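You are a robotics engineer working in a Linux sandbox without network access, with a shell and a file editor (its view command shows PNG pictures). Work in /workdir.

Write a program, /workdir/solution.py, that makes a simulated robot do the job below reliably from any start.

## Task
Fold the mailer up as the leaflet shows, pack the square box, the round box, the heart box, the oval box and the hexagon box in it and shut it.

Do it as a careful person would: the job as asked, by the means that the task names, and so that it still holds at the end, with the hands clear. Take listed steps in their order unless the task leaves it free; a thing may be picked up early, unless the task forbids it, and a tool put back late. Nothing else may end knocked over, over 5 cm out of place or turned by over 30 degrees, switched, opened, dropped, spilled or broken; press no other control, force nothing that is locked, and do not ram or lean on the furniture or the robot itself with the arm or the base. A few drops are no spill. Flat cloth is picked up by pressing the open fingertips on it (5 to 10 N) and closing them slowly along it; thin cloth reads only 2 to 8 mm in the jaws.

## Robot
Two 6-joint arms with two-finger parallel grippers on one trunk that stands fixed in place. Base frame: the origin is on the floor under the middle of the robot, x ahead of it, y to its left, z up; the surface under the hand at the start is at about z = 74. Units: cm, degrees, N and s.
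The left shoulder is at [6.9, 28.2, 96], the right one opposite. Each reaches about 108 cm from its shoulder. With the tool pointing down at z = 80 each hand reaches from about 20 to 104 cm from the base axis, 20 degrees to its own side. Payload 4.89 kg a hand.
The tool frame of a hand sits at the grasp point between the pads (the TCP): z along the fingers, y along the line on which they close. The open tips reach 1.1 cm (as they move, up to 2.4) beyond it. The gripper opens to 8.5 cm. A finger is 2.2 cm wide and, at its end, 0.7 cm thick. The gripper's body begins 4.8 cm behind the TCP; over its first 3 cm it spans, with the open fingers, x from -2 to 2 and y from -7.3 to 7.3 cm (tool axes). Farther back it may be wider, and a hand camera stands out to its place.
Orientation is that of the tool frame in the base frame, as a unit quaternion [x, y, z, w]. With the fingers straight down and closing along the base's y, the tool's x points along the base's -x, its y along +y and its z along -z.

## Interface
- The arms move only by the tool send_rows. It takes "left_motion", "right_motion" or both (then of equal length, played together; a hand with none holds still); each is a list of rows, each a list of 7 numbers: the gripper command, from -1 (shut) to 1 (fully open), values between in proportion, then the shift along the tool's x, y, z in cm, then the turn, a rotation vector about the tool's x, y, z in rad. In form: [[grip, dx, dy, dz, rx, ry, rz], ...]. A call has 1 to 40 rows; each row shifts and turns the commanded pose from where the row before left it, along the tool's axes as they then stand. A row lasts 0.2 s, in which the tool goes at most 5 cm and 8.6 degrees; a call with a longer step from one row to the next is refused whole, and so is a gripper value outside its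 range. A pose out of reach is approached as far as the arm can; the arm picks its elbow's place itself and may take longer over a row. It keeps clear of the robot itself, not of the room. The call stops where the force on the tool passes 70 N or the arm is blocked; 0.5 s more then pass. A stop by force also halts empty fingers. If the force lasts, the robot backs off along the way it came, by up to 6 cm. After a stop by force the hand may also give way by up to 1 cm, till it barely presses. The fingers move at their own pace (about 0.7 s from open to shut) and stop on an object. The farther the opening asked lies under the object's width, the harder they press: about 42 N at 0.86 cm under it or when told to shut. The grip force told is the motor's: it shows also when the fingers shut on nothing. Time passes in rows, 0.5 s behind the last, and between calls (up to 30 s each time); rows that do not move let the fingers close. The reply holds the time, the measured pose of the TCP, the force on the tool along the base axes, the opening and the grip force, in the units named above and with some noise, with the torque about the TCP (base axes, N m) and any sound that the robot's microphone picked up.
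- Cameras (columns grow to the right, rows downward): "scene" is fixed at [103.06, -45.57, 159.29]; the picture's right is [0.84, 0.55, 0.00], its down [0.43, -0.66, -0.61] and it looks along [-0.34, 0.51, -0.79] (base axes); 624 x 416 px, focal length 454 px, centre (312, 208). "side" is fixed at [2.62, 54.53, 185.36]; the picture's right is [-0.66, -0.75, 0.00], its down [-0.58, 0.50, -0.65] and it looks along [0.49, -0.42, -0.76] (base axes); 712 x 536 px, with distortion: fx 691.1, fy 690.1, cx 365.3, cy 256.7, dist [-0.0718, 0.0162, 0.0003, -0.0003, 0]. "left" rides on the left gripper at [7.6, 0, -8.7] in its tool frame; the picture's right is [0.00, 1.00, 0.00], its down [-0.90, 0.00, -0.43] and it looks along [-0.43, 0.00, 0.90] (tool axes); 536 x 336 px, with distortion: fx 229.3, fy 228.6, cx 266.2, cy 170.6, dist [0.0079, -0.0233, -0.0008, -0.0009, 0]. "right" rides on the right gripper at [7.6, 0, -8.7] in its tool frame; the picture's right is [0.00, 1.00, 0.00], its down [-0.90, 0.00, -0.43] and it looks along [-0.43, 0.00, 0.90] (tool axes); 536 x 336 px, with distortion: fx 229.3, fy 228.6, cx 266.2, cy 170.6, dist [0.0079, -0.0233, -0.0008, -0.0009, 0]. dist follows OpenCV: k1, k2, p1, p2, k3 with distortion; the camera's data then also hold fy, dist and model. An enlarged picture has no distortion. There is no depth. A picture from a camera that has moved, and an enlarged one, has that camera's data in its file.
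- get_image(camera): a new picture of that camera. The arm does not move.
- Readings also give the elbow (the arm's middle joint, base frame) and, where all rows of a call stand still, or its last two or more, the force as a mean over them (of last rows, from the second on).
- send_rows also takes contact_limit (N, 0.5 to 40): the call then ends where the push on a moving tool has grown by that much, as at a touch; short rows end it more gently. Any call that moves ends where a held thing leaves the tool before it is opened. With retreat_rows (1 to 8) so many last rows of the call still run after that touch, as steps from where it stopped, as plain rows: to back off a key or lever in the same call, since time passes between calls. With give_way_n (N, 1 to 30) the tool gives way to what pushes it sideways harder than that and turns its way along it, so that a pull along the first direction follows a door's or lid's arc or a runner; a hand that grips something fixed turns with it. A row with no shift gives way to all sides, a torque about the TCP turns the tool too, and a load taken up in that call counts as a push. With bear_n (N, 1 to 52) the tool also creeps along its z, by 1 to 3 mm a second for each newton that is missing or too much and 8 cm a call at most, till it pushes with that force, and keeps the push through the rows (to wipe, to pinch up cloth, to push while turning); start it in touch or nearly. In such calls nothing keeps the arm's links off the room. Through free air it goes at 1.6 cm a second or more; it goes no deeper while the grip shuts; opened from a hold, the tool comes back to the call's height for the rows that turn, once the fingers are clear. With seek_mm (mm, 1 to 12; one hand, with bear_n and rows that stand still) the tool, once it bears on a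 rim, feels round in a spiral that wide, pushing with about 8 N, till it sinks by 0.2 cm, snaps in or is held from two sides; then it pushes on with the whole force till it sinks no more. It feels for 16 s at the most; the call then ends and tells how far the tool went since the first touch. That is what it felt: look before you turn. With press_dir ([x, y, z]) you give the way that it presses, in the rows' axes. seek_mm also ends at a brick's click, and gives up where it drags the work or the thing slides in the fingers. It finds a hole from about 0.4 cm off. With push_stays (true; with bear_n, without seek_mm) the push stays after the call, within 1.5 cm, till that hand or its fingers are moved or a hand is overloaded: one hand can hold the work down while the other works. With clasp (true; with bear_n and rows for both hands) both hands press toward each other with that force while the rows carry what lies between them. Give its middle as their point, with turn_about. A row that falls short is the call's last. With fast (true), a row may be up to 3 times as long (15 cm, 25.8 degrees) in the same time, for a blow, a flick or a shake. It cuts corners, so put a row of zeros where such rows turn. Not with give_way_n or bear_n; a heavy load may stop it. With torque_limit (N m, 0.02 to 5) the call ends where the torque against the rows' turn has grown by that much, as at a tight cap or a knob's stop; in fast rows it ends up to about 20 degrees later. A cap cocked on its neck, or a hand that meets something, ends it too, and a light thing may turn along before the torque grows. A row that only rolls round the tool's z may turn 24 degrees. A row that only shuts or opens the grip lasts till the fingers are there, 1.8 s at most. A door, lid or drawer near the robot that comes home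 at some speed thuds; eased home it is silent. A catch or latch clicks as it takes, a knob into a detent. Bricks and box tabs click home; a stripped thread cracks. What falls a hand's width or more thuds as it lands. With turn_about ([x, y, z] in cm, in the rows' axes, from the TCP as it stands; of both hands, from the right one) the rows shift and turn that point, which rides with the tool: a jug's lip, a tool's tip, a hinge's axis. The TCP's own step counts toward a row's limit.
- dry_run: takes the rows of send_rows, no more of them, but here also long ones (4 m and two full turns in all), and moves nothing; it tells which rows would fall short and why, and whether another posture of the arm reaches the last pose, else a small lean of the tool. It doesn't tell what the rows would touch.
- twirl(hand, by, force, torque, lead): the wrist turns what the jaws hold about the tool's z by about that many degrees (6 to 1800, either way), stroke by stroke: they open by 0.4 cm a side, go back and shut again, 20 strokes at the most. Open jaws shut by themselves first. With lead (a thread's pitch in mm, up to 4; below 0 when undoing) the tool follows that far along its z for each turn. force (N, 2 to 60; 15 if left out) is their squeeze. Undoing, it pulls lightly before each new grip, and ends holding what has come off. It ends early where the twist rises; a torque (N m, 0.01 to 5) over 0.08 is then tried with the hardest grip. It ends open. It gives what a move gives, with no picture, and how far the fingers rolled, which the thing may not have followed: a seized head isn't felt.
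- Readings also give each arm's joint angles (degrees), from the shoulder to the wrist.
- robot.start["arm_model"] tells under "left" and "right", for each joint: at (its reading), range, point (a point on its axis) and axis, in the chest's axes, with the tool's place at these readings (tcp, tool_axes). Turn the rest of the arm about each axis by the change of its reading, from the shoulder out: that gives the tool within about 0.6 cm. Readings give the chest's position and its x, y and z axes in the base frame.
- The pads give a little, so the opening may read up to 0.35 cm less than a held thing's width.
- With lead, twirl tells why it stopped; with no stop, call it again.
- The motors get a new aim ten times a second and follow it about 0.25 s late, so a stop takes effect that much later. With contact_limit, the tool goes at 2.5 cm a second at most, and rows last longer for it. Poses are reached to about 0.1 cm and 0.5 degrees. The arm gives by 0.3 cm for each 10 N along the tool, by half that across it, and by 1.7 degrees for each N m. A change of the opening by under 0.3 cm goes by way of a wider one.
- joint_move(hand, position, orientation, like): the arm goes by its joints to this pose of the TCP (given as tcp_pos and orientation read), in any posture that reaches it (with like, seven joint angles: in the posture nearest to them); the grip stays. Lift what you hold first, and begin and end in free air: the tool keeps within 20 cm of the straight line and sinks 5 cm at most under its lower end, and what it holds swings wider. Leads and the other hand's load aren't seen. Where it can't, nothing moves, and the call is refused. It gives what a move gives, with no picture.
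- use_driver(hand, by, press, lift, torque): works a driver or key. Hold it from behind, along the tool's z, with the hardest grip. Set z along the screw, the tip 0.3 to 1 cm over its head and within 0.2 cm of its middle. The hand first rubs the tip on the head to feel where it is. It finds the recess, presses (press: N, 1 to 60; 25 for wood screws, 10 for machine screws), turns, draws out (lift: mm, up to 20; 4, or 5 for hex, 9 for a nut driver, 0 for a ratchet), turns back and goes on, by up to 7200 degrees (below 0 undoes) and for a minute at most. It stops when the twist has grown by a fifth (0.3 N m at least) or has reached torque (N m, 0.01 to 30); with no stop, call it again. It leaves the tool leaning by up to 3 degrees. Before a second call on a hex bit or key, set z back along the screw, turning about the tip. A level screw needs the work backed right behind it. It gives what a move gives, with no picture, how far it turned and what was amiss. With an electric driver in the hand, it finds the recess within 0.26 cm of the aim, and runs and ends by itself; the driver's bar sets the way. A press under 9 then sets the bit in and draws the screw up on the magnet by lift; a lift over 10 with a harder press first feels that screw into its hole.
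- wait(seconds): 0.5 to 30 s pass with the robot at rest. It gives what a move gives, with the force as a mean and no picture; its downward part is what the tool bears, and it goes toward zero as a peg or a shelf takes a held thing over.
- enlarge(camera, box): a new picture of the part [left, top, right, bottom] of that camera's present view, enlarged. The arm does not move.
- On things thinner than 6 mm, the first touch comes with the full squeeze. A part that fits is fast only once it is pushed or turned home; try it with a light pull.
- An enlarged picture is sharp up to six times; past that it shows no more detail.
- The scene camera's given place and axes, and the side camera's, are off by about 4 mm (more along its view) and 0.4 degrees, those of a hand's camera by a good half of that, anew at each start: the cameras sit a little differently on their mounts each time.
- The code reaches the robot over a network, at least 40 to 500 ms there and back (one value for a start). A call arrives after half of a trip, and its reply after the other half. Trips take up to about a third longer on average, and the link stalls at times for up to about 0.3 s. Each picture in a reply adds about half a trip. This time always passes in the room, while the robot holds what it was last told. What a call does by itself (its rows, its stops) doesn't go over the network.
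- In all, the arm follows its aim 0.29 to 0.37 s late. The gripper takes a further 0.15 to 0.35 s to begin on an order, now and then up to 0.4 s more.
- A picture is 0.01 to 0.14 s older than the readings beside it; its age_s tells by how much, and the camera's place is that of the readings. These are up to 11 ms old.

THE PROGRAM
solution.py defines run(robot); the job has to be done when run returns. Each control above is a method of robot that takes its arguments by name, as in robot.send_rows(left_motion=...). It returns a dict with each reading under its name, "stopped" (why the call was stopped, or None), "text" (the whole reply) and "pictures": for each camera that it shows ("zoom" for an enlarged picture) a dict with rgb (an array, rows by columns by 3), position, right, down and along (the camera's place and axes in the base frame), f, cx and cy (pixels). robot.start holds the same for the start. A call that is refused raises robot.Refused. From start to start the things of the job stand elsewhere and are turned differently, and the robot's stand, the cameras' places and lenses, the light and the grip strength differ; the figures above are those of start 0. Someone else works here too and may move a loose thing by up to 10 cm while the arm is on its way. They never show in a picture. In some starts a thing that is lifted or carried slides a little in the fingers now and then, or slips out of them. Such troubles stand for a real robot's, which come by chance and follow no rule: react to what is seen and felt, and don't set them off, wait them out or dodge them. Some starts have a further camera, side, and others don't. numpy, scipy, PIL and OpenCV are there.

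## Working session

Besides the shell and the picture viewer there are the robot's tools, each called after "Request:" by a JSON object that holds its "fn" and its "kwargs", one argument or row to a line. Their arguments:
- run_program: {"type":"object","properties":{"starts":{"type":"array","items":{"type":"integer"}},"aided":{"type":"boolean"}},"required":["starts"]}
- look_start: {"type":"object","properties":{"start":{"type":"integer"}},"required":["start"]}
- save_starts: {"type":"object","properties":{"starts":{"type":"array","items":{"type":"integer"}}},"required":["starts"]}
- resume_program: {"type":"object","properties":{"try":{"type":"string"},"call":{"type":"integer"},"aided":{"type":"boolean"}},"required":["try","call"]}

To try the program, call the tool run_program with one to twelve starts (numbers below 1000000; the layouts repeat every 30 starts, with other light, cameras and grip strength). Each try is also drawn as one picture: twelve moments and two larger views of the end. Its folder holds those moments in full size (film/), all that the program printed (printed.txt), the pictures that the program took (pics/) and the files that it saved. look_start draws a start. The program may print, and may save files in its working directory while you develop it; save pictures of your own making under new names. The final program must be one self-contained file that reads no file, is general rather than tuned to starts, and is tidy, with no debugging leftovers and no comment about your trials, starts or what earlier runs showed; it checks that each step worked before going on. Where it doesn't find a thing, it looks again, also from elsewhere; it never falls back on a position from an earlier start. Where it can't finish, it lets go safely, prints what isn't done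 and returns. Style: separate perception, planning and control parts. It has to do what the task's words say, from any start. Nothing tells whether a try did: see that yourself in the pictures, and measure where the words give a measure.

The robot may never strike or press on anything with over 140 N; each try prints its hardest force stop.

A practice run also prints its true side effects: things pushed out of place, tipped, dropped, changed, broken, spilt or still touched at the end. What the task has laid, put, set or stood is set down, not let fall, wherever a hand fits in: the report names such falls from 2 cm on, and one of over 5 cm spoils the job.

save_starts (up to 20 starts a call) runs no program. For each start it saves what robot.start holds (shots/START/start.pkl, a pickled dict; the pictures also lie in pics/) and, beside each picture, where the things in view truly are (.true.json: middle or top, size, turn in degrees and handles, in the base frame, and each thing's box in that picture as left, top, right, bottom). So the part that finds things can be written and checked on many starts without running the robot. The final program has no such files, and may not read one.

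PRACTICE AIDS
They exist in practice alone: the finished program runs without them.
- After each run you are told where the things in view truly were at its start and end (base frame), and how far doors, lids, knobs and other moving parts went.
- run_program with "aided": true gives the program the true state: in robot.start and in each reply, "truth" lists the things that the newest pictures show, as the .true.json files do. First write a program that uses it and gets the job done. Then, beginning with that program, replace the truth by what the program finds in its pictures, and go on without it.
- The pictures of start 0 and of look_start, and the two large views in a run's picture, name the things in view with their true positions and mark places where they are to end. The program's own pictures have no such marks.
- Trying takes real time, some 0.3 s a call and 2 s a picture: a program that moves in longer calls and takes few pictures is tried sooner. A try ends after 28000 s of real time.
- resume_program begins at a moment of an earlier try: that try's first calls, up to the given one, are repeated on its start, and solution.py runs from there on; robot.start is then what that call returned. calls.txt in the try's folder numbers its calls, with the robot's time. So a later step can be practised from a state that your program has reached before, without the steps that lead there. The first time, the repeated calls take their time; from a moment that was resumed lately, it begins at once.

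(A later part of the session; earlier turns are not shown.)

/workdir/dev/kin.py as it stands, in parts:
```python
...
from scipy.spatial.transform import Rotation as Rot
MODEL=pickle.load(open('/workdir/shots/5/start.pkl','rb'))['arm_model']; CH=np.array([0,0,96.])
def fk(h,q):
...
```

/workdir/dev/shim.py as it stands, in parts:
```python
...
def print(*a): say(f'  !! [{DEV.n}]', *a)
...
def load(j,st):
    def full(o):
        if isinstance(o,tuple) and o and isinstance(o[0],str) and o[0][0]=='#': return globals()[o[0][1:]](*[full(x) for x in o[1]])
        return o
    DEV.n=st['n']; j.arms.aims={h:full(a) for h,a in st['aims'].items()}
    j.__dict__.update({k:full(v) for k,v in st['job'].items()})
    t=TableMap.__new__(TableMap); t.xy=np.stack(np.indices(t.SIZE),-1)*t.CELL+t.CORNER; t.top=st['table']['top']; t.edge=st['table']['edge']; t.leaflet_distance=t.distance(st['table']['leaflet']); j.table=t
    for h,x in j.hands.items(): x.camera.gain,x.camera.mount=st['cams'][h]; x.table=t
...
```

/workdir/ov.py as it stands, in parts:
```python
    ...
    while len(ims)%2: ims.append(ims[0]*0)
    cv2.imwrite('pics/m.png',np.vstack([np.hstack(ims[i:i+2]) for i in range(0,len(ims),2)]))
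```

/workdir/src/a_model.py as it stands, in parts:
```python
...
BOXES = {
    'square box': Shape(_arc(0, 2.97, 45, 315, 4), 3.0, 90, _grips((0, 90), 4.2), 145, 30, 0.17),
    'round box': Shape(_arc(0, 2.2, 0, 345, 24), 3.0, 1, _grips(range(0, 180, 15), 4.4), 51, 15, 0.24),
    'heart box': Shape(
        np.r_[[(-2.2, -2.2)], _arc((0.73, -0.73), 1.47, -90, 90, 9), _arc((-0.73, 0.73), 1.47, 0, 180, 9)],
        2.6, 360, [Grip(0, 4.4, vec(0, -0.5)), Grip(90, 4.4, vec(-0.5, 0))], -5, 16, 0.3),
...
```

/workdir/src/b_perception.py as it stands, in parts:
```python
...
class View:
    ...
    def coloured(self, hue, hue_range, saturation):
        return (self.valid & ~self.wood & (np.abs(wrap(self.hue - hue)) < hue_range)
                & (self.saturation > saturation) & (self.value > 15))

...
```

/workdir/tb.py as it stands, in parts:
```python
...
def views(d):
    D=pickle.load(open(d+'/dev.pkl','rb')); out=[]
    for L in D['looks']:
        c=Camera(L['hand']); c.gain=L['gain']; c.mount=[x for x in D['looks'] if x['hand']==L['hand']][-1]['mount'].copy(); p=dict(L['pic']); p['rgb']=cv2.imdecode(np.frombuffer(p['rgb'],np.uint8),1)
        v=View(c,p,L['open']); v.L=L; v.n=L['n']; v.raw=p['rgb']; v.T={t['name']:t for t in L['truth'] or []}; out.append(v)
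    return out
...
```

Request:
{"fn": "run_program", "kwargs": {
  "starts": [61,62,63,64,66,67,68,69,70,71]
}}

```text
start 61: the program ran to its end; ended at 849 s after 342 calls; force stops 0; side effects: none; picture: runs/068_start61/film.png
truly, at the start (base frame, cm): mailer middle [79.4, -7.8, 74.1], turned 4.0 degrees; square box middle [74.8, -32.1, 75.5], turned -169.0 degrees; mailer inside top [79.4, -7.6, 74.3], turned 4.0 degrees; round box middle [70.9, 29.6, 75.5], turned -121.0 degrees; heart box middle [83.0, -31.3, 75.3], turned -104.0 degrees; oval box middle [85.6, 34.2, 75.4], turned -20.0 degrees; hexagon box middle [96.2, -26.0, 75.5], turned -71.0 degrees; mailer left lid wing middle [67.8, 9.6, 74.1], turned to 0.0 degrees (shut 90.0, open 0.0); mailer lid flap middle [77.4, 18.3, 74.1], turned to 0.0 degrees (shut 90.0, open 0.0); mailer lid middle [78.0, 10.1, 74.1], turned to 0.0 degrees (shut 90.0, open 0.0); mailer left back ear middle [67.5, 0.5, 74.1], turned to 0.0 degrees (shut 90.0, open 0.0); mailer back wall middle [78.7, 1.4, 74.1], turned to -0.0 degrees (shut 90.0, open 0.0); mailer left front ear middle [69.0, -18.0, 74.1], turned to -0.0 degrees (shut 90.0, open 0.0); mailer right lid wing middle [88.2, 11.2, 74.1], turned to 0.0 degrees (shut 90.0, open 0.0); mailer left side middle [68.2, -8.7, 74.1], turned to 0.0 degrees (shut 90.0, open 0.0); mailer inner wall middle [80.5, -21.7, 74.1], turned to 0.0 degrees (shut 90.0, open 0.0)
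truly, at the end (base frame, cm): mailer middle [73.7, -9.3, 74.1], turned 0.0 degrees; square box middle [79.0, -11.8, 75.8], turned 179.0 degrees; mailer inside top [73.7, -9.1, 74.3], turned 0.0 degrees; round box middle [68.1, -11.5, 75.8], turned -120.0 degrees; heart box middle [74.3, -6.6, 75.6], turned -47.0 degrees; oval box middle [73.7, -11.8, 75.7], turned 0.0 degrees; hexagon box middle [68.8, -6.3, 75.8], turned 29.0 degrees; mailer left front ear middle [67.1, -16.1, 76.2], turned to 89.5 degrees (shut 90.0, open 0.0); mailer wall top middle [73.7, -16.1, 78.2], turned to 92.4 degrees (shut 90.0, open 0.0); mailer front wall middle [73.7, -16.4, 76.2], turned to 89.3 degrees (shut 90.0, open 0.0); mailer inner wall middle [73.7, -15.7, 76.2], turned to 86.6 degrees (shut 90.0, open 0.0); mailer lid flap middle [73.7, -15.3, 76.6], turned to 86.1 degrees (shut 90.0, open 0.0); mailer right front ear middle [80.3, -16.1, 76.2], turned to 89.5 degrees (shut 90.0, open 0.0); mailer left side middle [64.6, -9.2, 76.2], turned to 89.5 degrees (shut 90.0, open 0.0); mailer left lid wing middle [65.2, -8.8, 76.7], turned to 94.5 degrees (shut 90.0, open 0.0); mailer lid middle [73.7, -8.5, 78.2], turned to 93.3 degrees (shut 90.0, open 0.0)
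truly, parts that move: mailer left lid wing turns from 90 (shut) to 0 (open) degrees: 0 at the start, -0.3 to 164.8 on the way, 94.5 at the end; mailer lid flap turns from 90 (shut) to 0 (open) degrees: 0 at the start, 0 to 135.1 on the way, 86.1 at the end; mailer lid turns from 90 (shut) to 0 (open) degrees: 0 at the start, -16.8 to 93.3 on the way, 93.3 at the end; mailer left back ear turns from 90 (shut) to 0 (open) degrees: 0 at the start, -68.4 to 143.3 on the way, 84.2 at the end; mailer back wall turns from 90 (shut) to 0 (open) degrees: -0 at the start, -0.2 to 90.6 on the way, 87 at the end; mailer left front ear turns from 90 (shut) to 0 (open) degrees: -0 at the start, -67.9 to 143.3 on the way, 89.5 at the end; mailer right lid wing turns from 90 (shut) to 0 (open) degrees: 0 at the start, 0 to 163.6 on the way, 97.6 at the end; mailer left side turns from 90 (shut) to 0 (open) degrees: 0 at the start, -0.7 to 157.4 on the way, 89.5 at the end
11 shut the lid: call 341 t=844 
cpu 45 t 849.2

start 62: the program ran to its end; ended at 1012 s after 424 calls; force stops 0; side effects: none; picture: runs/068_start62/film.png
truly, at the start (base frame, cm): mailer middle [79.1, -6.0, 74.1], turned -24.0 degrees; square box middle [90.9, -22.8, 75.5], turned 162.0 degrees; mailer inside top [79.2, -5.9, 74.3], turned -24.0 degrees; round box middle [74.3, 33.1, 75.5], turned 17.0 degrees; heart box middle [68.3, -26.3, 75.3], turned 118.0 degrees; oval box middle [97.3, 25.5, 75.4], turned -146.0 degrees; hexagon box middle [71.4, -35.8, 75.5], turned -49.0 degrees; mailer left lid wing middle [77.2, 14.8, 74.1], turned to 0.0 degrees (shut 90.0, open 0.0); mailer lid flap middle [89.8, 17.9, 74.1], turned to 0.0 degrees (shut 90.0, open 0.0); mailer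 left back ear middle [72.7, 6.9, 74.1], turned to 0.0 degrees (shut 90.0, open 0.0); mailer lid middle [86.4, 10.3, 74.1], turned to 0.0 degrees (shut 90.0, open 0.0); mailer inner wall middle [73.4, -18.8, 74.1], turned to 0.0 degrees (shut 90.0, open 0.0); mailer left front ear middle [65.1, -10.0, 74.1], turned to -0.0 degrees (shut 90.0, open 0.0); mailer wall top middle [74.4, -16.6, 74.1], turned to -0.0 degrees (shut 90.0, open 0.0); mailer front wall middle [75.4, -14.4, 74.1], turned to -0.0 degrees (shut 90.0, open 0.0); mailer back wall middle [82.9, 2.4, 74.1], turned to -0.0 degrees (shut 90.0, open 0.0)
truly, at the end (base frame, cm): mailer middle [68.3, -9.9, 74.1], turned -2.0 degrees; square box middle [73.4, -12.6, 75.8], turned 178.0 degrees; mailer inside top [68.3, -9.7, 74.3], turned -2.0 degrees; heart box middle [69.1, -6.3, 75.6], turned -139.0 degrees; oval box middle [68.6, -12.6, 75.7], turned 178.0 degrees; hexagon box middle [63.6, -6.9, 75.8], turned 28.0 degrees; mailer wall top middle [68.1, -16.7, 78.2], turned to 94.0 degrees (shut 90.0, open 0.0); mailer left front ear middle [61.5, -16.5, 76.2], turned to 89.5 degrees (shut 90.0, open 0.0); mailer front wall middle [68.1, -17.1, 76.2], turned to 89.3 degrees (shut 90.0, open 0.0); mailer inner wall middle [68.1, -16.4, 76.2], turned to 85.0 degrees (shut 90.0, open 0.0); mailer lid flap middle [68.2, -15.9, 76.3], turned to 85.2 degrees (shut 90.0, open 0.0); mailer right front ear middle [74.7, -16.9, 76.1], turned to 89.5 degrees (shut 90.0, open 0.0); mailer lid middle [68.4, -9.2, 78.1], turned to 94.2 degrees (shut 90.0, open 0.0); mailer left side middle [59.2, -9.6, 76.2], turned to 89.7 degrees (shut 90.0, open 0.0); mailer left lid wing middle [59.8, -9.2, 76.6], turned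 to 94.9 degrees (shut 90.0, open 0.0); mailer right lid wing middle [76.9, -9.7, 76.6], turned to 96.0 degrees (shut 90.0, open 0.0)
truly, parts that move: mailer left lid wing turns from 90 (shut) to 0 (open) degrees: 0 at the start, -0.2 to 165.8 on the way, 94.9 at the end; mailer lid flap turns from 90 (shut) to 0 (open) degrees: 0 at the start, -0.1 to 135.4 on the way, 85.2 at the end; mailer left back ear turns from 90 (shut) to 0 (open) degrees: 0 at the start, -38.7 to 140 on the way, 85.4 at the end; mailer lid turns from 90 (shut) to 0 (open) degrees: 0 at the start, -24 to 94.2 on the way, 94.2 at the end; mailer inner wall turns from 90 (shut) to 0 (open) degrees: 0 at the start, -0.2 to 109.7 on the way, 85 at the end; mailer left front ear turns from 90 (shut) to 0 (open) degrees: -0 at the start, -38.8 to 141.2 on the way, 89.5 at the end; mailer wall top turns from 90 (shut) to 0 (open) degrees: -0 at the start, -0 to 98.7 on the way, 94 at the end; mailer front wall turns from 90 (shut) to 0 (open) degrees: -0 at the start, -0.1 to 90.7 on the way, 89.3 at the end
  !! [51] raise the sides: the square box is not seen clearly
  !! [73] raise the sides: the square box is not seen clearly
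11 shut the lid: call 423 t=1006 
cpu 55 t 1011.9

start 63: the program ran to its end; ended at 986 s after 379 calls; force stops 0; side effects: none; picture: runs/068_start63/film.png
truly, at the start (base frame, cm): mailer middle [82.9, -5.0, 74.1], turned 27.0 degrees; square box middle [83.9, -36.0, 75.5], turned 158.0 degrees; mailer inside top [82.8, -4.8, 74.3], turned 27.0 degrees; round box middle [82.4, 28.8, 75.5], turned -147.0 degrees; heart box middle [95.5, -28.6, 75.3], turned 5.0 degrees; oval box middle [74.6, 27.3, 75.4], turned 38.0 degrees; hexagon box middle [69.6, -21.3, 75.5], turned 161.0 degrees; mailer left lid wing middle [65.4, 6.4, 74.1], turned to 0.0 degrees (shut 90.0, open 0.0); mailer left front ear middle [77.3, -18.5, 74.1], turned to -0.0 degrees (shut 90.0, open 0.0); mailer lid flap middle [70.9, 18.2, 74.1], turned to 0.0 degrees (shut 90.0, open 0.0); mailer left side middle [72.9, -10.2, 74.1], turned to 0.0 degrees (shut 90.0, open 0.0); mailer lid middle [74.7, 10.9, 74.1], turned to -0.0 degrees (shut 90.0, open 0.0); mailer left back ear middle [68.8, -2.0, 74.1], turned to 0.0 degrees (shut 90.0, open 0.0); mailer back wall middle [78.7, 3.2, 74.1], turned to -0.0 degrees (shut 90.0, open 0.0); mailer right lid wing middle [83.6, 15.9, 74.1], turned to 0.0 degrees (shut 90.0, open 0.0)
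truly, at the end (base frame, cm): mailer middle [73.9, -9.3, 74.1], turned 0.0 degrees; square box middle [79.3, -11.7, 75.8], turned -179.0 degrees; mailer inside top [73.9, -9.1, 74.3], turned 0.0 degrees; round box middle [68.6, -11.5, 75.8], turned -146.0 degrees; heart box middle [76.2, -6.6, 75.6], turned 42.0 degrees; oval box middle [74.0, -11.9, 75.7], turned -1.0 degrees; hexagon box middle [69.2, -6.1, 75.8], turned -90.0 degrees; mailer left front ear middle [67.3, -16.1, 76.2], turned to 89.5 degrees (shut 90.0, open 0.0); mailer wall top middle [73.9, -16.1, 78.2], turned to 94.0 degrees (shut 90.0, open 0.0); mailer front wall middle [73.9, -16.4, 76.2], turned to 89.3 degrees (shut 90.0, open 0.0); mailer inner wall middle [73.9, -15.7, 76.2], turned to 85.0 degrees (shut 90.0, open 0.0); mailer lid flap middle [73.9, -15.3, 76.6], turned to 86.0 degrees (shut 90.0, open 0.0); mailer right front ear middle [80.5, -16.1, 76.2], turned to 89.5 degrees (shut 90.0, open 0.0); mailer left side middle [64.7, -9.3, 76.2], turned to 89.7 degrees (shut 90.0, open 0.0); mailer left lid wing middle [65.3, -8.9, 76.7], turned to 93.5 degrees (shut 90.0, open 0.0); mailer lid middle [73.9, -8.5, 78.2], turned to 93.3 degrees (shut 90.0, open 0.0)
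truly, parts that move: mailer left lid wing turns from 90 (shut) to 0 (open) degrees: 0 at the start, -0.2 to 164.4 on the way, 93.5 at the end; mailer left front ear turns from 90 (shut) to 0 (open) degrees: -0 at the start, -54.3 to 142.1 on the way, 89.5 at the end; mailer lid flap turns from 90 (shut) to 0 (open) degrees: 0 at the start, -0.1 to 133.1 on the way, 86 at the end; mailer left side turns from 90 (shut) to 0 (open) degrees: 0 at the start, -0.6 to 153 on the way, 89.7 at the end; mailer lid turns from 90 (shut) to 0 (open) degrees: -0 at the start, -16.3 to 93.3 on the way, 93.3 at the end; mailer left back ear turns from 90 (shut) to 0 (open) degrees: 0 at the start, -54.2 to 137.4 on the way, 83.8 at the end; mailer back wall turns from 90 (shut) to 0 (open) degrees: -0 at the start, -0.2 to 90.6 on the way, 87 at the end; mailer right lid wing turns from 90 (shut) to 0 (open) degrees: 0 at the start, 0 to 160 on the way, 95.4 at the end
11 shut the lid: call 378 t=980 
cpu 50 t 986.3

start 64: the program ran to its end; ended at 907 s after 356 calls; force stops 0; side effects: none; picture: runs/068_start64/film.png
truly, at the start (base frame, cm): mailer middle [78.1, -14.1, 74.1], turned 30.0 degrees; square box middle [93.2, -41.1, 75.5], turned 69.0 degrees; mailer inside top [78.0, -13.9, 74.3], turned 30.0 degrees; round box middle [77.5, 32.0, 75.5], turned -49.0 degrees; heart box middle [97.7, -31.4, 75.3], turned 70.0 degrees; oval box middle [80.8, 14.5, 75.4], turned -125.0 degrees; hexagon box middle [66.0, -35.3, 75.5], turned -42.0 degrees; mailer lid flap middle [65.2, 8.7, 74.1], turned to 0.0 degrees (shut 90.0, open 0.0); mailer left lid wing middle [60.2, -3.3, 74.1], turned to 0.0 degrees (shut 90.0, open 0.0); mailer lid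 middle [69.3, 1.5, 74.1], turned to -0.0 degrees (shut 90.0, open 0.0); mailer left side middle [68.3, -19.6, 74.1], turned to 0.0 degrees (shut 90.0, open 0.0); mailer left front ear middle [73.0, -27.7, 74.1], turned to -0.0 degrees (shut 90.0, open 0.0); mailer right lid wing middle [78.0, 6.8, 74.1], turned to 0.0 degrees (shut 90.0, open 0.0); mailer left back ear middle [63.9, -11.6, 74.1], turned to 0.0 degrees (shut 90.0, open 0.0); mailer back wall middle [73.6, -6.0, 74.1], turned to -0.0 degrees (shut 90.0, open 0.0); mailer right back ear middle [83.3, -0.6, 74.1], turned to 0.0 degrees (shut 90.0, open 0.0)
truly, at the end (base frame, cm): mailer middle [69.7, -9.3, 74.1], turned 1.0 degrees; square box middle [75.1, -11.9, 75.8], turned 91.0 degrees; mailer inside top [69.7, -9.2, 74.3], turned 1.0 degrees; heart box middle [71.5, -5.5, 75.6], turned 136.0 degrees; hexagon box middle [64.8, -6.3, 75.8], turned 30.0 degrees; mailer wall top middle [69.9, -16.2, 78.3], turned to 90.7 degrees (shut 90.0, open 0.0); mailer left front ear middle [63.3, -16.3, 76.2], turned to 89.5 degrees (shut 90.0, open 0.0); mailer front wall middle [69.9, -16.5, 76.2], turned to 89.3 degrees (shut 90.0, open 0.0); mailer lid flap middle [69.8, -15.4, 76.8], turned to 86.7 degrees (shut 90.0, open 0.0); mailer inner wall middle [69.8, -15.8, 76.2], turned to 88.3 degrees (shut 90.0, open 0.0); mailer right front ear middle [76.5, -16.0, 76.2], turned to 89.5 degrees (shut 90.0, open 0.0); mailer left side middle [60.5, -9.5, 76.2], turned to 89.4 degrees (shut 90.0, open 0.0); mailer left lid wing middle [61.1, -9.1, 76.8], turned to 93.7 degrees (shut 90.0, open 0.0); mailer lid middle [69.7, -8.6, 78.3], turned to 92.5 degrees (shut 90.0, open 0.0); mailer right side middle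 [78.9, -9.1, 76.2], turned to 89.4 degrees (shut 90.0, open 0.0)
truly, parts that move: mailer lid flap turns from 90 (shut) to 0 (open) degrees: 0 at the start, -0.1 to 133.7 on the way, 86.7 at the end; mailer left lid wing turns from 90 (shut) to 0 (open) degrees: 0 at the start, 0 to 165.9 on the way, 93.7 at the end; mailer lid turns from 90 (shut) to 0 (open) degrees: -0 at the start, -13.8 to 92.5 on the way, 92.5 at the end; mailer left side turns from 90 (shut) to 0 (open) degrees: 0 at the start, 0 to 152.7 on the way, 89.4 at the end; mailer left front ear turns from 90 (shut) to 0 (open) degrees: -0 at the start, -53.1 to 141.9 on the way, 89.5 at the end; mailer right lid wing turns from 90 (shut) to 0 (open) degrees: 0 at the start, 0 to 161.8 on the way, 96.5 at the end; mailer left back ear turns from 90 (shut) to 0 (open) degrees: 0 at the start, -53 to 141.3 on the way, 83.4 at the end; mailer back wall turns from 90 (shut) to 0 (open) degrees: -0 at the start, -0.2 to 90.6 on the way, 86.9 at the end
11 shut the lid: call 355 t=901 
cpu 46 t 907.1

start 66: the program ran to its end; ended at 1018 s after 394 calls; force stops 0; side effects: none; picture: runs/068_start66/film.png
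truly, at the start (base frame, cm): mailer middle [76.1, -0.2, 74.1], turned -30.0 degrees; square box middle [68.3, -27.4, 75.5], turned 29.0 degrees; mailer inside top [76.2, 0.0, 74.3], turned -30.0 degrees; round box middle [90.7, 39.4, 75.5], turned 85.0 degrees; heart box middle [86.4, -21.5, 75.3], turned 93.0 degrees; oval box middle [83.3, 34.3, 75.4], turned -166.0 degrees; hexagon box middle [76.3, -28.4, 75.5], turned -59.0 degrees; mailer inner wall middle [69.1, -12.2, 74.1], turned to 0.0 degrees (shut 90.0, open 0.0); mailer left back ear middle [71.0, 13.4, 74.1], turned to 0.0 degrees (shut 90.0, open 0.0); mailer left lid wing middle [76.4, 20.7, 74.1], turned to 0.0 degrees (shut 90.0, open 0.0); mailer wall top middle [70.3, -10.2, 74.1], turned to -0.0 degrees (shut 90.0, open 0.0); mailer right front ear middle [81.1, -13.9, 74.1], turned to -0.0 degrees (shut 90.0, open 0.0); mailer left side middle [66.4, 5.5, 74.1], turned to 0.0 degrees (shut 90.0, open 0.0); mailer front wall middle [71.5, -8.2, 74.1], turned to -0.0 degrees (shut 90.0, open 0.0); mailer back wall middle [80.7, 7.8, 74.1], turned to -0.0 degrees (shut 90.0, open 0.0); mailer lid middle [85.1, 15.3, 74.1], turned to 0.0 degrees (shut 90.0, open 0.0)
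truly, at the end (base frame, cm): mailer middle [68.7, -9.4, 74.1], turned -3.0 degrees; square box middle [74.0, -12.0, 75.8], turned -2.0 degrees; mailer inside top [68.7, -9.3, 74.3], turned -3.0 degrees; round box middle [62.8, -11.8, 75.8], turned 70.0 degrees; heart box middle [70.9, -6.1, 75.6], turned 133.0 degrees; oval box middle [68.4, -12.3, 75.7], turned 176.0 degrees; hexagon box middle [64.0, -6.6, 75.8], turned 27.0 degrees; mailer wall top middle [68.3, -16.3, 78.2], turned to 91.1 degrees (shut 90.0, open 0.0); mailer left front ear middle [61.7, -16.0, 76.2], turned to 89.5 degrees (shut 90.0, open 0.0); mailer front wall middle [68.3, -16.6, 76.2], turned to 89.3 degrees (shut 90.0, open 0.0); mailer inner wall middle [68.4, -15.9, 76.2], turned to 88.0 degrees (shut 90.0, open 0.0); mailer lid flap middle [68.4, -15.5, 76.7], turned to 86.4 degrees (shut 90.0, open 0.0); mailer right front ear middle [74.9, -16.6, 76.2], turned to 89.5 degrees (shut 90.0, open 0.0); mailer lid middle [68.7, -8.7, 78.3], turned to 92.9 degrees (shut 90.0, open 0.0); mailer left side middle [59.5, -9.0, 76.2], turned to 89.4 degrees (shut 90.0, open 0.0); mailer left lid wing middle [60.1, -8.6, 76.7], turned to 94.9 degrees (shut 90.0, open 0.0)
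truly, parts that move: mailer inner wall turns from 90 (shut) to 0 (open) degrees: 0 at the start, -0.2 to 122.8 on the way, 88 at the end; mailer left back ear turns from 90 (shut) to 0 (open) degrees: 0 at the start, -43.6 to 139.2 on the way, 84.5 at the end; mailer left lid wing turns from 90 (shut) to 0 (open) degrees: 0 at the start, 0 to 161.3 on the way, 94.9 at the end; mailer wall top turns from 90 (shut) to 0 (open) degrees: -0 at the start, -0 to 95.4 on the way, 91.1 at the end; mailer right front ear turns from 90 (shut) to 0 (open) degrees: -0 at the start, -41.3 to 137.4 on the way, 89.5 at the end; mailer left side turns from 90 (shut) to 0 (open) degrees: 0 at the start, -0.7 to 150.1 on the way, 89.4 at the end; mailer front wall turns from 90 (shut) to 0 (open) degrees: -0 at the start, -0 to 90.7 on the way, 89.3 at the end; mailer back wall turns from 90 (shut) to 0 (open) degrees: -0 at the start, -0.2 to 90.6 on the way, 86.9 at the end
11 shut the lid: call 393 t=1012 
cpu 52 t 1017.7

start 67: the program ran to its end; ended at 1025 s after 397 calls; force stops 0; side effects: none; picture: runs/068_start67/film.png
truly, at the start (base frame, cm): mailer middle [75.9, -3.8, 74.1], turned -21.0 degrees; square box middle [68.5, -31.5, 75.5], turned -174.0 degrees; mailer inside top [76.0, -3.6, 74.3], turned -21.0 degrees; round box middle [64.3, 17.9, 75.5], turned 57.0 degrees; heart box middle [64.9, -20.4, 75.3], turned -123.0 degrees; oval box middle [87.4, 28.3, 75.4], turned -72.0 degrees; hexagon box middle [79.5, -28.7, 75.5], turned 147.0 degrees; mailer left lid wing middle [73.0, 16.9, 74.1], turned to 0.0 degrees (shut 90.0, open 0.0); mailer lid flap middle [85.5, 20.6, 74.1], turned to 0.0 degrees (shut 90.0, open 0.0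); mailer lid middle [82.5, 12.9, 74.1], turned to 0.0 degrees (shut 90.0, open 0.0); mailer left back ear middle [68.8, 8.8, 74.1], turned to 0.0 degrees (shut 90.0, open 0.0); mailer back wall middle [79.3, 4.8, 74.1], turned to -0.0 degrees (shut 90.0, open 0.0); mailer inner wall middle [70.9, -16.8, 74.1], turned to 0.0 degrees (shut 90.0, open 0.0); mailer wall top middle [71.7, -14.6, 74.1], turned to -0.0 degrees (shut 90.0, open 0.0); mailer left side middle [65.5, 0.3, 74.1], turned to 0.0 degrees (shut 90.0, open 0.0); mailer right lid wing middle [92.1, 9.4, 74.1], turned to 0.0 degrees (shut 90.0, open 0.0)
truly, at the end (base frame, cm): mailer middle [68.7, -9.2, 74.1], turned -1.0 degrees; square box middle [74.1, -11.6, 75.8], turned 179.0 degrees; mailer inside top [68.7, -9.0, 74.3], turned -1.0 degrees; round box middle [63.2, -11.4, 75.8], turned 65.0 degrees; heart box middle [69.6, -6.7, 75.6], turned -45.0 degrees; oval box middle [68.7, -11.8, 75.7], turned -2.0 degrees; hexagon box middle [63.9, -6.0, 75.8], turned -151.0 degrees; mailer wall top middle [68.6, -16.0, 78.3], turned to 90.1 degrees (shut 90.0, open 0.0); mailer left front ear middle [62.0, -15.9, 76.2], turned to 89.5 degrees (shut 90.0, open 0.0); mailer front wall middle [68.6, -16.4, 76.2], turned to 89.3 degrees (shut 90.0, open 0.0); mailer lid flap middle [68.6, -15.2, 76.8], turned to 86.7 degrees (shut 90.0, open 0.0); mailer inner wall middle [68.6, -15.7, 76.2], turned to 89.0 degrees (shut 90.0, open 0.0); mailer right front ear middle [75.2, -16.2, 76.2], turned to 89.5 degrees (shut 90.0, open 0.0); mailer lid middle [68.8, -8.5, 78.3], turned to 92.5 degrees (shut 90.0, open 0.0); mailer left lid wing middle [60.2, -8.5, 76.8], turned to 94.6 degrees (shut 90.0,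 open 0.0); mailer left side middle [59.6, -9.0, 76.2], turned to 89.4 degrees (shut 90.0, open 0.0)
truly, parts that move: mailer left lid wing turns from 90 (shut) to 0 (open) degrees: 0 at the start, 0 to 165.9 on the way, 94.6 at the end; mailer lid flap turns from 90 (shut) to 0 (open) degrees: 0 at the start, 0 to 136.4 on the way, 86.7 at the end; mailer lid turns from 90 (shut) to 0 (open) degrees: 0 at the start, -16.3 to 92.5 on the way, 92.5 at the end; mailer left back ear turns from 90 (shut) to 0 (open) degrees: 0 at the start, -26.8 to 138.6 on the way, 83.9 at the end; mailer back wall turns from 90 (shut) to 0 (open) degrees: -0 at the start, -0.2 to 90.6 on the way, 86.9 at the end; mailer inner wall turns from 90 (shut) to 0 (open) degrees: 0 at the start, -0.2 to 123.5 on the way, 89 at the end; mailer wall top turns from 90 (shut) to 0 (open) degrees: -0 at the start, -0 to 95.6 on the way, 90.1 at the end; mailer left side turns from 90 (shut) to 0 (open) degrees: 0 at the start, 0 to 145.5 on the way, 89.4 at the end
11 shut the lid: call 396 t=1018 
cpu 47 t 1025.0

start 68: the program ran to its end; ended at 912 s after 372 calls; force stops 0; side effects: none; picture: runs/068_start68/film.png
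truly, at the start (base frame, cm): mailer middle [83.5, -4.6, 74.1], turned -6.0 degrees; square box middle [67.5, -27.0, 75.5], turned 32.0 degrees; mailer inside top [83.5, -4.4, 74.3], turned -6.0 degrees; round box middle [87.4, 36.9, 75.5], turned 38.0 degrees; heart box middle [80.4, -40.2, 75.3], turned 112.0 degrees; oval box middle [69.4, 28.1, 75.4], turned -93.0 degrees; hexagon box middle [75.6, -29.3, 75.5], turned -77.0 degrees; mailer left lid wing middle [75.3, 14.6, 74.1], turned to 0.0 degrees (shut 90.0, open 0.0); mailer left back ear middle [73.3, 5.7, 74.1], turned to 0.0 degrees (shut 90.0, open 0.0); mailer left front ear middle [71.4, -12.7, 74.1], turned to -0.0 degrees (shut 90.0, open 0.0); mailer inner wall middle [82.0, -18.4, 74.1], turned to 0.0 degrees (shut 90.0, open 0.0); mailer lid flap middle [86.3, 21.5, 74.1], turned to 0.0 degrees (shut 90.0, open 0.0); mailer wall top middle [82.2, -16.1, 74.1], turned to -0.0 degrees (shut 90.0, open 0.0); mailer lid middle [85.4, 13.3, 74.1], turned to 0.0 degrees (shut 90.0, open 0.0); mailer front wall middle [82.5, -13.7, 74.1], turned to -0.0 degrees (shut 90.0, open 0.0); mailer left side middle [72.3, -3.4, 74.1], turned to 0.0 degrees (shut 90.0, open 0.0)
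truly, at the end (base frame, cm): mailer middle [69.2, -9.9, 74.1], turned -1.0 degrees; mailer inside top [69.2, -9.7, 74.3], turned -1.0 degrees; round box middle [63.9, -12.1, 75.8], turned 38.0 degrees; heart box middle [70.2, -6.2, 75.6], turned -139.0 degrees; oval box middle [69.2, -12.5, 75.7], turned -180.0 degrees; mailer wall top middle [69.1, -16.8, 78.2], turned to 93.7 degrees (shut 90.0, open 0.0); mailer front wall middle [69.1, -17.1, 76.2], turned to 89.3 degrees (shut 90.0, open 0.0); mailer inner wall middle [69.1, -16.4, 76.2], turned to 85.3 degrees (shut 90.0, open 0.0); mailer lid flap middle [69.1, -15.9, 76.6], turned to 86.3 degrees (shut 90.0, open 0.0); mailer right front ear middle [75.7, -16.9, 76.2], turned to 89.5 degrees (shut 90.0, open 0.0); mailer lid middle [69.2, -9.2, 78.3], turned to 93.0 degrees (shut 90.0, open 0.0); mailer left side middle [60.1, -9.8, 76.2], turned to 89.7 degrees (shut 90.0, open 0.0); mailer left lid wing middle [60.7, -9.3, 76.7], turned to 94.4 degrees (shut 90.0, open 0.0); mailer right lid wing middle [77.8, -9.6, 76.7], turned to 96.8 degrees (shut 90.0, open 0.0); mailer right side middle [78.4, -10.1, 76.2], turned to 90.2 degrees (shut 90.0, open 0.0)
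truly, parts that move: mailer left lid wing turns from 90 (shut) to 0 (open) degrees: 0 at the start, 0 to 165.4 on the way, 94.4 at the end; mailer left back ear turns from 90 (shut) to 0 (open) degrees: 0 at the start, -40.6 to 138.9 on the way, 84.6 at the end; mailer left front ear turns from 90 (shut) to 0 (open) degrees: -0 at the start, -40.7 to 143.2 on the way, 89.5 at the end; mailer inner wall turns from 90 (shut) to 0 (open) degrees: 0 at the start, -0.2 to 108.6 on the way, 85.3 at the end; mailer lid flap turns from 90 (shut) to 0 (open) degrees: 0 at the start, -0.1 to 132.1 on the way, 86.3 at the end; mailer wall top turns from 90 (shut) to 0 (open) degrees: -0 at the start, -0 to 97.6 on the way, 93.7 at the end; mailer lid turns from 90 (shut) to 0 (open) degrees: 0 at the start, -11.5 to 93 on the way, 93 at the end; mailer front wall turns from 90 (shut) to 0 (open) degrees: -0 at the start, -0.1 to 90.6 on the way, 89.3 at the end
11 shut the lid: call 371 t=906 
cpu 45 t 911.6

start 69: the program ran to its end; ended at 841 s after 338 calls; force stops 0; side effects: none; picture: runs/068_start69/film.png
truly, at the start (base frame, cm): mailer middle [73.9, -1.5, 74.1], turned -4.0 degrees; square box middle [70.5, -30.6, 75.5], turned -156.0 degrees; mailer inside top [73.9, -1.3, 74.3], turned -4.0 degrees; round box middle [80.0, 33.8, 75.5], turned -161.0 degrees; heart box middle [80.6, -28.2, 75.3], turned -141.0 degrees; oval box middle [92.8, 21.6, 75.4], turned -109.0 degrees; hexagon box middle [91.9, -23.3, 75.5], turned -49.0 degrees; mailer left lid wing middle [64.9, 17.4, 74.1], turned to 0.0 degrees (shut 90.0, open 0.0); mailer left back ear middle [63.3, 8.4, 74.1], turned to 0.0 degrees (shut 90.0, open 0.0); mailer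 lid middle [75.1, 16.4, 74.1], turned to 0.0 degrees (shut 90.0, open 0.0); mailer inner wall middle [73.0, -15.4, 74.1], turned to 0.0 degrees (shut 90.0, open 0.0); mailer back wall middle [74.5, 7.7, 74.1], turned to -0.0 degrees (shut 90.0, open 0.0); mailer lid flap middle [75.6, 24.7, 74.1], turned to 0.0 degrees (shut 90.0, open 0.0); mailer left side middle [62.7, -0.7, 74.1], turned to 0.0 degrees (shut 90.0, open 0.0); mailer wall top middle [73.1, -13.1, 74.1], turned to -0.0 degrees (shut 90.0, open 0.0); mailer front wall middle [73.3, -10.7, 74.1], turned to -0.0 degrees (shut 90.0, open 0.0)
truly, at the end (base frame, cm): mailer middle [69.0, -9.2, 74.1], turned -1.0 degrees; square box middle [74.5, -11.8, 75.8], turned 179.0 degrees; mailer inside top [69.0, -9.0, 74.3], turned -1.0 degrees; round box middle [63.4, -11.4, 75.8], turned -170.0 degrees; heart box middle [70.1, -6.3, 75.6], turned -48.0 degrees; oval box middle [68.9, -11.8, 75.7], turned 179.0 degrees; hexagon box middle [64.3, -6.0, 75.8], turned 29.0 degrees; mailer wall top middle [68.9, -16.0, 78.2], turned to 91.9 degrees (shut 90.0, open 0.0); mailer left front ear middle [62.3, -15.9, 76.2], turned to 89.5 degrees (shut 90.0, open 0.0); mailer front wall middle [68.9, -16.4, 76.2], turned to 89.3 degrees (shut 90.0, open 0.0); mailer lid flap middle [68.9, -15.2, 76.7], turned to 86.7 degrees (shut 90.0, open 0.0); mailer inner wall middle [68.9, -15.6, 76.2], turned to 87.1 degrees (shut 90.0, open 0.0); mailer right front ear middle [75.5, -16.1, 76.2], turned to 89.5 degrees (shut 90.0, open 0.0); mailer lid middle [69.0, -8.5, 78.3], turned to 92.6 degrees (shut 90.0, open 0.0); mailer left lid wing middle [60.5, -8.6, 76.8], turned to 94.0 degrees (shut 90.0, open 0.0); mailer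 left side middle [59.9, -9.0, 76.2], turned to 89.4 degrees (shut 90.0, open 0.0)
truly, parts that move: mailer left lid wing turns from 90 (shut) to 0 (open) degrees: 0 at the start, 0 to 168.1 on the way, 94 at the end; mailer left back ear turns from 90 (shut) to 0 (open) degrees: 0 at the start, -64.4 to 138.5 on the way, 84.6 at the end; mailer lid turns from 90 (shut) to 0 (open) degrees: 0 at the start, -22.6 to 92.6 on the way, 92.6 at the end; mailer inner wall turns from 90 (shut) to 0 (open) degrees: 0 at the start, -0.2 to 108.7 on the way, 87.1 at the end; mailer back wall turns from 90 (shut) to 0 (open) degrees: -0 at the start, -0.2 to 90.6 on the way, 86.9 at the end; mailer lid flap turns from 90 (shut) to 0 (open) degrees: 0 at the start, 0 to 135.1 on the way, 86.7 at the end; mailer left side turns from 90 (shut) to 0 (open) degrees: 0 at the start, -0.8 to 156.1 on the way, 89.4 at the end; mailer wall top turns from 90 (shut) to 0 (open) degrees: -0 at the start, -0 to 97.5 on the way, 91.9 at the end
11 shut the lid: call 337 t=836 
cpu 47 t 841.2

start 70: the program ran to its end; ended at 1005 s after 406 calls; force stops 0; side effects: none; picture: runs/068_start70/film.png
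truly, at the start (base frame, cm): mailer middle [84.0, 0.3, 74.1], turned 24.0 degrees; square box middle [96.7, -25.9, 75.5], turned 102.0 degrees; mailer inside top [83.9, 0.4, 74.3], turned 24.0 degrees; round box middle [89.9, 33.5, 75.5], turned 21.0 degrees; heart box middle [87.1, -22.9, 75.3], turned -21.0 degrees; oval box middle [96.0, 46.2, 75.4], turned -15.0 degrees; hexagon box middle [77.1, -23.9, 75.5], turned 67.0 degrees; mailer lid flap middle [73.2, 24.1, 74.1], turned to 0.0 degrees (shut 90.0, open 0.0); mailer left lid wing middle [67.2, 12.6, 74.1], turned to 0.0 degrees (shut 90.0, open 0.0); mailer lid middle [76.6, 16.6, 74.1], turned to -0.0 degrees (shut 90.0, open 0.0); mailer right lid wing middle [85.8, 21.0, 74.1], turned to 0.0 degrees (shut 90.0, open 0.0); mailer left back ear middle [70.0, 4.0, 74.1], turned to 0.0 degrees (shut 90.0, open 0.0); mailer back wall middle [80.2, 8.7, 74.1], turned to -0.0 degrees (shut 90.0, open 0.0); mailer left front ear middle [77.6, -12.9, 74.1], turned to -0.0 degrees (shut 90.0, open 0.0)
truly, at the end (base frame, cm): mailer middle [75.4, -9.1, 74.1], turned -1.0 degrees; square box middle [80.7, -11.5, 75.8], turned 89.0 degrees; mailer inside top [75.4, -9.0, 74.3], turned -1.0 degrees; round box middle [69.9, -11.3, 75.8], turned 18.0 degrees; heart box middle [77.2, -6.6, 75.6], turned 42.0 degrees; oval box middle [75.5, -11.7, 75.7], turned -1.0 degrees; hexagon box middle [70.5, -6.0, 75.8], turned 149.0 degrees; mailer left front ear middle [68.6, -15.9, 76.2], turned to 89.5 degrees (shut 90.0, open 0.0); mailer wall top middle [75.2, -16.0, 78.2], turned to 91.9 degrees (shut 90.0, open 0.0); mailer front wall middle [75.2, -16.3, 76.2], turned to 89.3 degrees (shut 90.0, open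 0.0); mailer inner wall middle [75.2, -15.6, 76.2], turned to 87.1 degrees (shut 90.0, open 0.0); mailer lid flap middle [75.3, -15.2, 76.7], turned to 86.5 degrees (shut 90.0, open 0.0); mailer right front ear middle [81.8, -16.1, 76.2], turned to 89.5 degrees (shut 90.0, open 0.0); mailer left side middle [66.2, -9.0, 76.2], turned to 89.5 degrees (shut 90.0, open 0.0); mailer left lid wing middle [66.8, -8.5, 76.8], turned to 93.7 degrees (shut 90.0, open 0.0); mailer lid middle [75.4, -8.4, 78.3], turned to 92.7 degrees (shut 90.0, open 0.0)
truly, parts that move: mailer lid flap turns from 90 (shut) to 0 (open) degrees: 0 at the start, 0 to 136.4 on the way, 86.5 at the end; mailer left lid wing turns from 90 (shut) to 0 (open) degrees: 0 at the start, -3.7 to 165.3 on the way, 93.7 at the end; mailer lid turns from 90 (shut) to 0 (open) degrees: -0 at the start, -21.5 to 92.7 on the way, 92.7 at the end; mailer right lid wing turns from 90 (shut) to 0 (open) degrees: 0 at the start, 0 to 159 on the way, 94.8 at the end; mailer left back ear turns from 90 (shut) to 0 (open) degrees: 0 at the start, -34.3 to 136.5 on the way, 84.1 at the end; mailer back wall turns from 90 (shut) to 0 (open) degrees: -0 at the start, -0.3 to 90.6 on the way, 86.9 at the end; mailer left front ear turns from 90 (shut) to 0 (open) degrees: -0 at the start, -34.3 to 142.3 on the way, 89.5 at the end; mailer left side turns from 90 (shut) to 0 (open) degrees: 0 at the start, -2.1 to 147.9 on the way, 89.5 at the end
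  !! [320] pack the hexagon box: stopped in row 4 (right hand): the held thing left the tool; the commanded pose is now the measured one
11 shut the lid: call 405 t=999 
cpu 50 t 1004.7

start 71: the program ran to its end; ended at 939 s after 402 calls; force stops 0; side effects: none; picture: runs/068_start71/film.png
truly, at the start (base frame, cm): mailer middle [83.5, -13.7, 74.1], turned 0.0 degrees; square box middle [70.2, -34.0, 75.5], turned 63.0 degrees; mailer inside top [83.5, -13.5, 74.3], turned 0.0 degrees; round box middle [80.1, 23.0, 75.5], turned -124.0 degrees; heart box middle [75.9, -43.6, 75.3], turned -152.0 degrees; oval box middle [69.3, 7.9, 75.4], turned -110.0 degrees; hexagon box middle [85.7, -35.8, 75.5], turned 1.0 degrees; mailer left lid wing middle [73.3, 4.6, 74.1], turned to 0.0 degrees (shut 90.0, open 0.0); mailer left back ear middle [72.3, -4.5, 74.1], turned to 0.0 degrees (shut 90.0, open 0.0); mailer lid flap middle [83.6, 12.5, 74.1], turned to 0.0 degrees (shut 90.0, open 0.0); mailer lid middle [83.5, 4.3, 74.1], turned to 0.0 degrees (shut 90.0, open 0.0); mailer left side middle [72.3, -13.6, 74.1], turned to 0.0 degrees (shut 90.0, open 0.0); mailer back wall middle [83.5, -4.4, 74.1], turned to -0.0 degrees (shut 90.0, open 0.0); mailer left front ear middle [72.3, -23.0, 74.1], turned to -0.0 degrees (shut 90.0, open 0.0); mailer right lid wing middle [93.8, 4.5, 74.1], turned to 0.0 degrees (shut 90.0, open 0.0)
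truly, at the end (base frame, cm): mailer middle [73.8, -9.7, 74.1], turned 0.0 degrees; square box middle [79.4, -12.2, 75.8], turned 89.0 degrees; mailer inside top [73.8, -9.6, 74.3], turned 0.0 degrees; round box middle [68.5, -12.1, 75.8], turned -118.0 degrees; heart box middle [74.5, -6.8, 75.6], turned -49.0 degrees; oval box middle [73.9, -12.5, 75.7], turned -180.0 degrees; hexagon box middle [69.0, -6.9, 75.8], turned 90.0 degrees; mailer left front ear middle [67.1, -16.5, 76.2], turned to 89.5 degrees (shut 90.0, open 0.0); mailer wall top middle [73.7, -16.6, 78.3], turned to 89.9 degrees (shut 90.0, open 0.0); mailer front wall middle [73.7, -16.9, 76.2], turned to 89.3 degrees (shut 90.0, open 0.0); mailer inner wall middle [73.8, -16.2, 76.2], turned to 89.1 degrees (shut 90.0, open 0.0); mailer lid flap middle [73.8, -15.8, 76.7], turned to 86.5 degrees (shut 90.0, open 0.0); mailer right front ear middle [80.3, -16.6, 76.2], turned to 89.5 degrees (shut 90.0, open 0.0); mailer left side middle [64.6, -9.7, 76.2], turned to 89.4 degrees (shut 90.0, open 0.0); mailer left lid wing middle [65.2, -9.2, 76.7], turned to 93.3 degrees (shut 90.0, open 0.0); mailer lid middle [73.8, -9.0, 78.3], turned to 92.8 degrees (shut 90.0, open 0.0)
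truly, parts that move: mailer left lid wing turns from 90 (shut) to 0 (open) degrees: 0 at the start, 0 to 168 on the way, 93.3 at the end; mailer left back ear turns from 90 (shut) to 0 (open) degrees: 0 at the start, -48.9 to 138 on the way, 83.6 at the end; mailer lid flap turns from 90 (shut) to 0 (open) degrees: 0 at the start, 0 to 137.1 on the way, 86.5 at the end; mailer lid turns from 90 (shut) to 0 (open) degrees: 0 at the start, -18.1 to 92.8 on the way, 92.8 at the end; mailer left side turns from 90 (shut) to 0 (open) degrees: 0 at the start, 0 to 151.5 on the way, 89.4 at the end; mailer back wall turns from 90 (shut) to 0 (open) degrees: -0 at the start, -0.2 to 90.6 on the way, 86.9 at the end; mailer left front ear turns from 90 (shut) to 0 (open) degrees: -0 at the start, -48.9 to 141.2 on the way, 89.5 at the end; mailer right lid wing turns from 90 (shut) to 0 (open) degrees: 0 at the start, 0 to 164.4 on the way, 98.1 at the end
  !! [253] pack the square box: the box does not go all the way down
11 shut the lid: call 401 t=934 
cpu 50 t 939.5
```

```bash
cd /workdir && awk '/==== 0/{f=1} /==== 2/{f=0} f' runs/068_start62/log.txt | grep -E "square|!!" | cut -c1-150 | head -40; echo; awk '/==== 5/{f=1} /==== 6/{f=0} f' runs/068_start71/log.txt | cut -c1-210 | head -16
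cat > dev/packed.py <<'E'
import sys; sys.path.insert(0,'/workdir')
from tb import *
ims=[]
for d in sys.argv[1:]:
    D=pickle.load(open(d+'/dev.pkl','rb'))['looks']
    for st in ('pack the hexagon box','shut the lid'):
        L=[l for l in D if l['stage']==st][-1 if st[0]=='p' else -2]
        a=cv2.imdecode(np.frombuffer(L['pic']['rgb'],np.uint8),1)[20:290,130:400,::-1].copy(); a=cv2.resize(a,(200,200),interpolation=cv2.INTER_AREA); cv2.putText(a,d.split('start')[1],(5,20),0,.7,(0,255,255),2); ims.append(a)
while len(ims)%6: ims.append(ims[0]*0)
cv2.imwrite('pics/m.png',np.vstack([np.hstack(ims[i:i+6]) for i in range(0,len(ims),6)]))
E
python3 dev/packed.py runs/068_start62 runs/068_start64 runs/068_start68
```

```text
   BOX 3 square box 0.84 [ 90.82 -22.63 -17.31]
   BOX 5 square box 0.77 [ 90.71 -22.72  76.51]
   BOX 8 square box 0.90 [ 90.6  -22.74  67.77]
   BOX 10 square box 0.72 [ 90.21 -22.77  73.99]
   BOX 37 square box 0.42 [ 91.47 -23.17  65.39]
   BOX 39 square box 0.91 [ 90.89 -22.71 -18.26]
   BOX 41 square box 0.46 [ 91.63 -23.24  68.71]
   BOX 43 square box 0.92 [ 90.96 -22.72  71.24]
   BOX 45 square box 0.47 [ 91.61 -23.25  68.62]
   BOX 47 square box 0.92 [ 91.03 -22.72  71.58]
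   BOX 49 square box 0.42 [ 91.4  -22.91  69.13]
   BOX 51 square box 0.92 [ 90.98 -22.75  70.86]
  !! [51] raise the sides: the square box is not seen clearly
   BOX 55 square box 0.94 [ 90.84 -22.79 -19.77]
   BOX 59 square box 0.46 [ 91.61 -23.24  67.18]
   BOX 61 square box 0.89 [ 90.93 -22.65 -17.49]
   BOX 63 square box 0.48 [ 91.78 -23.22 -19.59]
   BOX 65 square box 0.93 [ 90.98 -22.75  71.1 ]
   BOX 67 square box 0.42 [ 91.36 -22.98  68.6 ]
   BOX 69 square box 0.90 [ 90.93 -22.68 -19.13]
   BOX 71 square box 0.47 [ 91.65 -23.3   68.42]
   BOX 73 square box 0.93 [ 91.   -22.75  71.28]
  !! [73] raise the sides: the square box is not seen clearly
   BOX 77 square box 0.93 [ 90.83 -22.74  70.6 ]
   BOX 81 square box 0.43 [ 91.3  -23.01  70.44]
   BOX 83 square box 0.93 [ 90.95 -22.75  71.43]
   BOX 87 square box 0.92 [ 90.92 -22.71 -19.41]
   BOX 91 square box 0.92 [ 90.96 -22.75  71.52]
   BOX 93 square box 0.97 [ 90.93 -22.75  71.94]

==== 5 pack the square box (call 242)
[243] 574 l15 p=[-12.34  50.72  25.61] e=[ 0.4   0.1  -0.39] F=[0.79 0.62 0.1 ] o=8.51/0
[244] 579 r19 p=[ -3.25 -25.01  10.31] e=[-0.15  0.09 -0.01] F=[ 0.59  0.41 -0.6 ] o=8.54/0
   BOX 245 square box 0.96 [ 70.16 -33.93  63.46]
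[246] 581 r5 p=[ -3.17 -25.02  10.32] e=[-0.15  0.11 -0.  ] F=[ 0.07  1.3  -0.1 ] o=6.45/0
[247] 582 r1 p=[ -3.22 -24.97   7.39] e=[-0.2   0.16  0.07] F=[-1.1   0.18 -1.2 ] o=6.45/0
[248] 584 r8 p=[ -3.17 -24.99   3.36] e=[-0.15  0.14  0.04] F=[0.58 0.91 0.7 ] o=6.45/0
[249] 586 r1 p=[ -3.17 -25.     3.36] e=[-0.15  0.13  0.04] F=[-0.42  1.09  0.6 ] o=4.16/15
[250] 588 r4 p=[ -3.16 -25.12   8.96] e=[-0.13  0.01 -0.06] F=[ 0.59  0.31 -0.8 ] o=4.16/16
[251] 591 r13 p=[ 5.03 -2.35  9.2 ] e=[-0.32  0.05  0.18] F=[0.7  0.01 0.2 ] o=4.16/16
   MISMATCH 0.000
[253] 595 r20 p=[ 5.29 -2.29  5.56] e=[-0.06  0.11  2.34] F=[-1.28 -1.13  4.5 ] o=3.72/3 stopped in row 15 (right hand): the force on the tool changed by as much as was asked; the commanded pose now lies on the
  !! [253] pack the square box: the box does not go all the way down
[254] 596 r3 p=[ 5.29 -2.29  5.56] e=[0. 0. 0.] F=[-0.2 -0.1  4.7] o=3.72/4
[255] 597 l3 p=[-12.33  50.7   25.61] e=[-0.    0.01  0.  ] F=[0.08 0.8  0.3 ] o=8.51/0
[256] 599 r1 p=[ 5.29 -2.29  5.59] e=[0.   0.   0.03] F=[ 1.02 -1.18  0.5 ] o=5.24/0
```

View /workdir/pics/m.png

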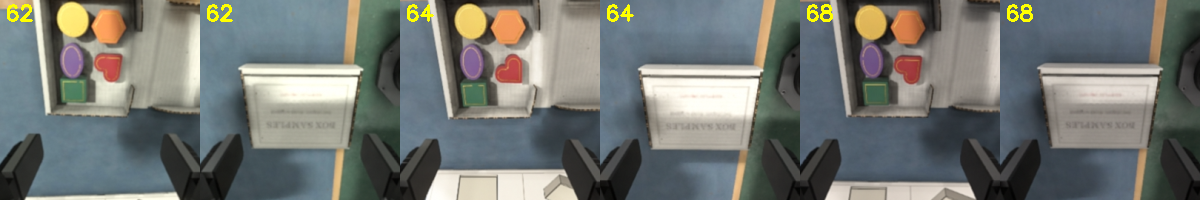

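```bash
cd /workdir && cat > /tmp/t.py <<'E'
import sys; sys.path.insert(0,'/workdir')
from tb import *
V={v.n:v for v in views('runs/068_start62')}
ims=[]
for n in (37,41,39):
    v=V[n]; a=np.clip(v.rgb,0,255).astype(np.uint8)[...,::-1].copy(); b=a.copy(); s=BOXES['square box']; m=v.coloured(s.hue,s.hue_range,s.saturation); b[m]=(0,255,0)
    ims.append(np.vstack([a[60:260,150:390],b[60:260,150:390]]))
    if n==37:
        for y in range(100,220,15): print([(int(v.hue[y,x]),round(float(v.saturation[y,x]),2)) for x in (240,266,290)])
cv2.imwrite('pics/m.png',np.hstack(ims))
E
python3 /tmp/t.py
```

```text
[(209, 0.28), (197, 0.12), (51, 0.04)]
[(208, 0.3), (202, 0.31), (206, 0.29)]
[(208, 0.3), (200, 0.31), (190, 0.3)]
[(198, 0.29), (148, 0.37), (117, 0.28)]
[(210, 0.27), (146, 0.35), (64, 0.35)]
[(208, 0.29), (147, 0.38), (74, 0.34)]
[(212, 0.31), (93, 0.28), (152, 0.28)]
[(212, 0.31), (210, 0.28), (209, 0.31)]
```

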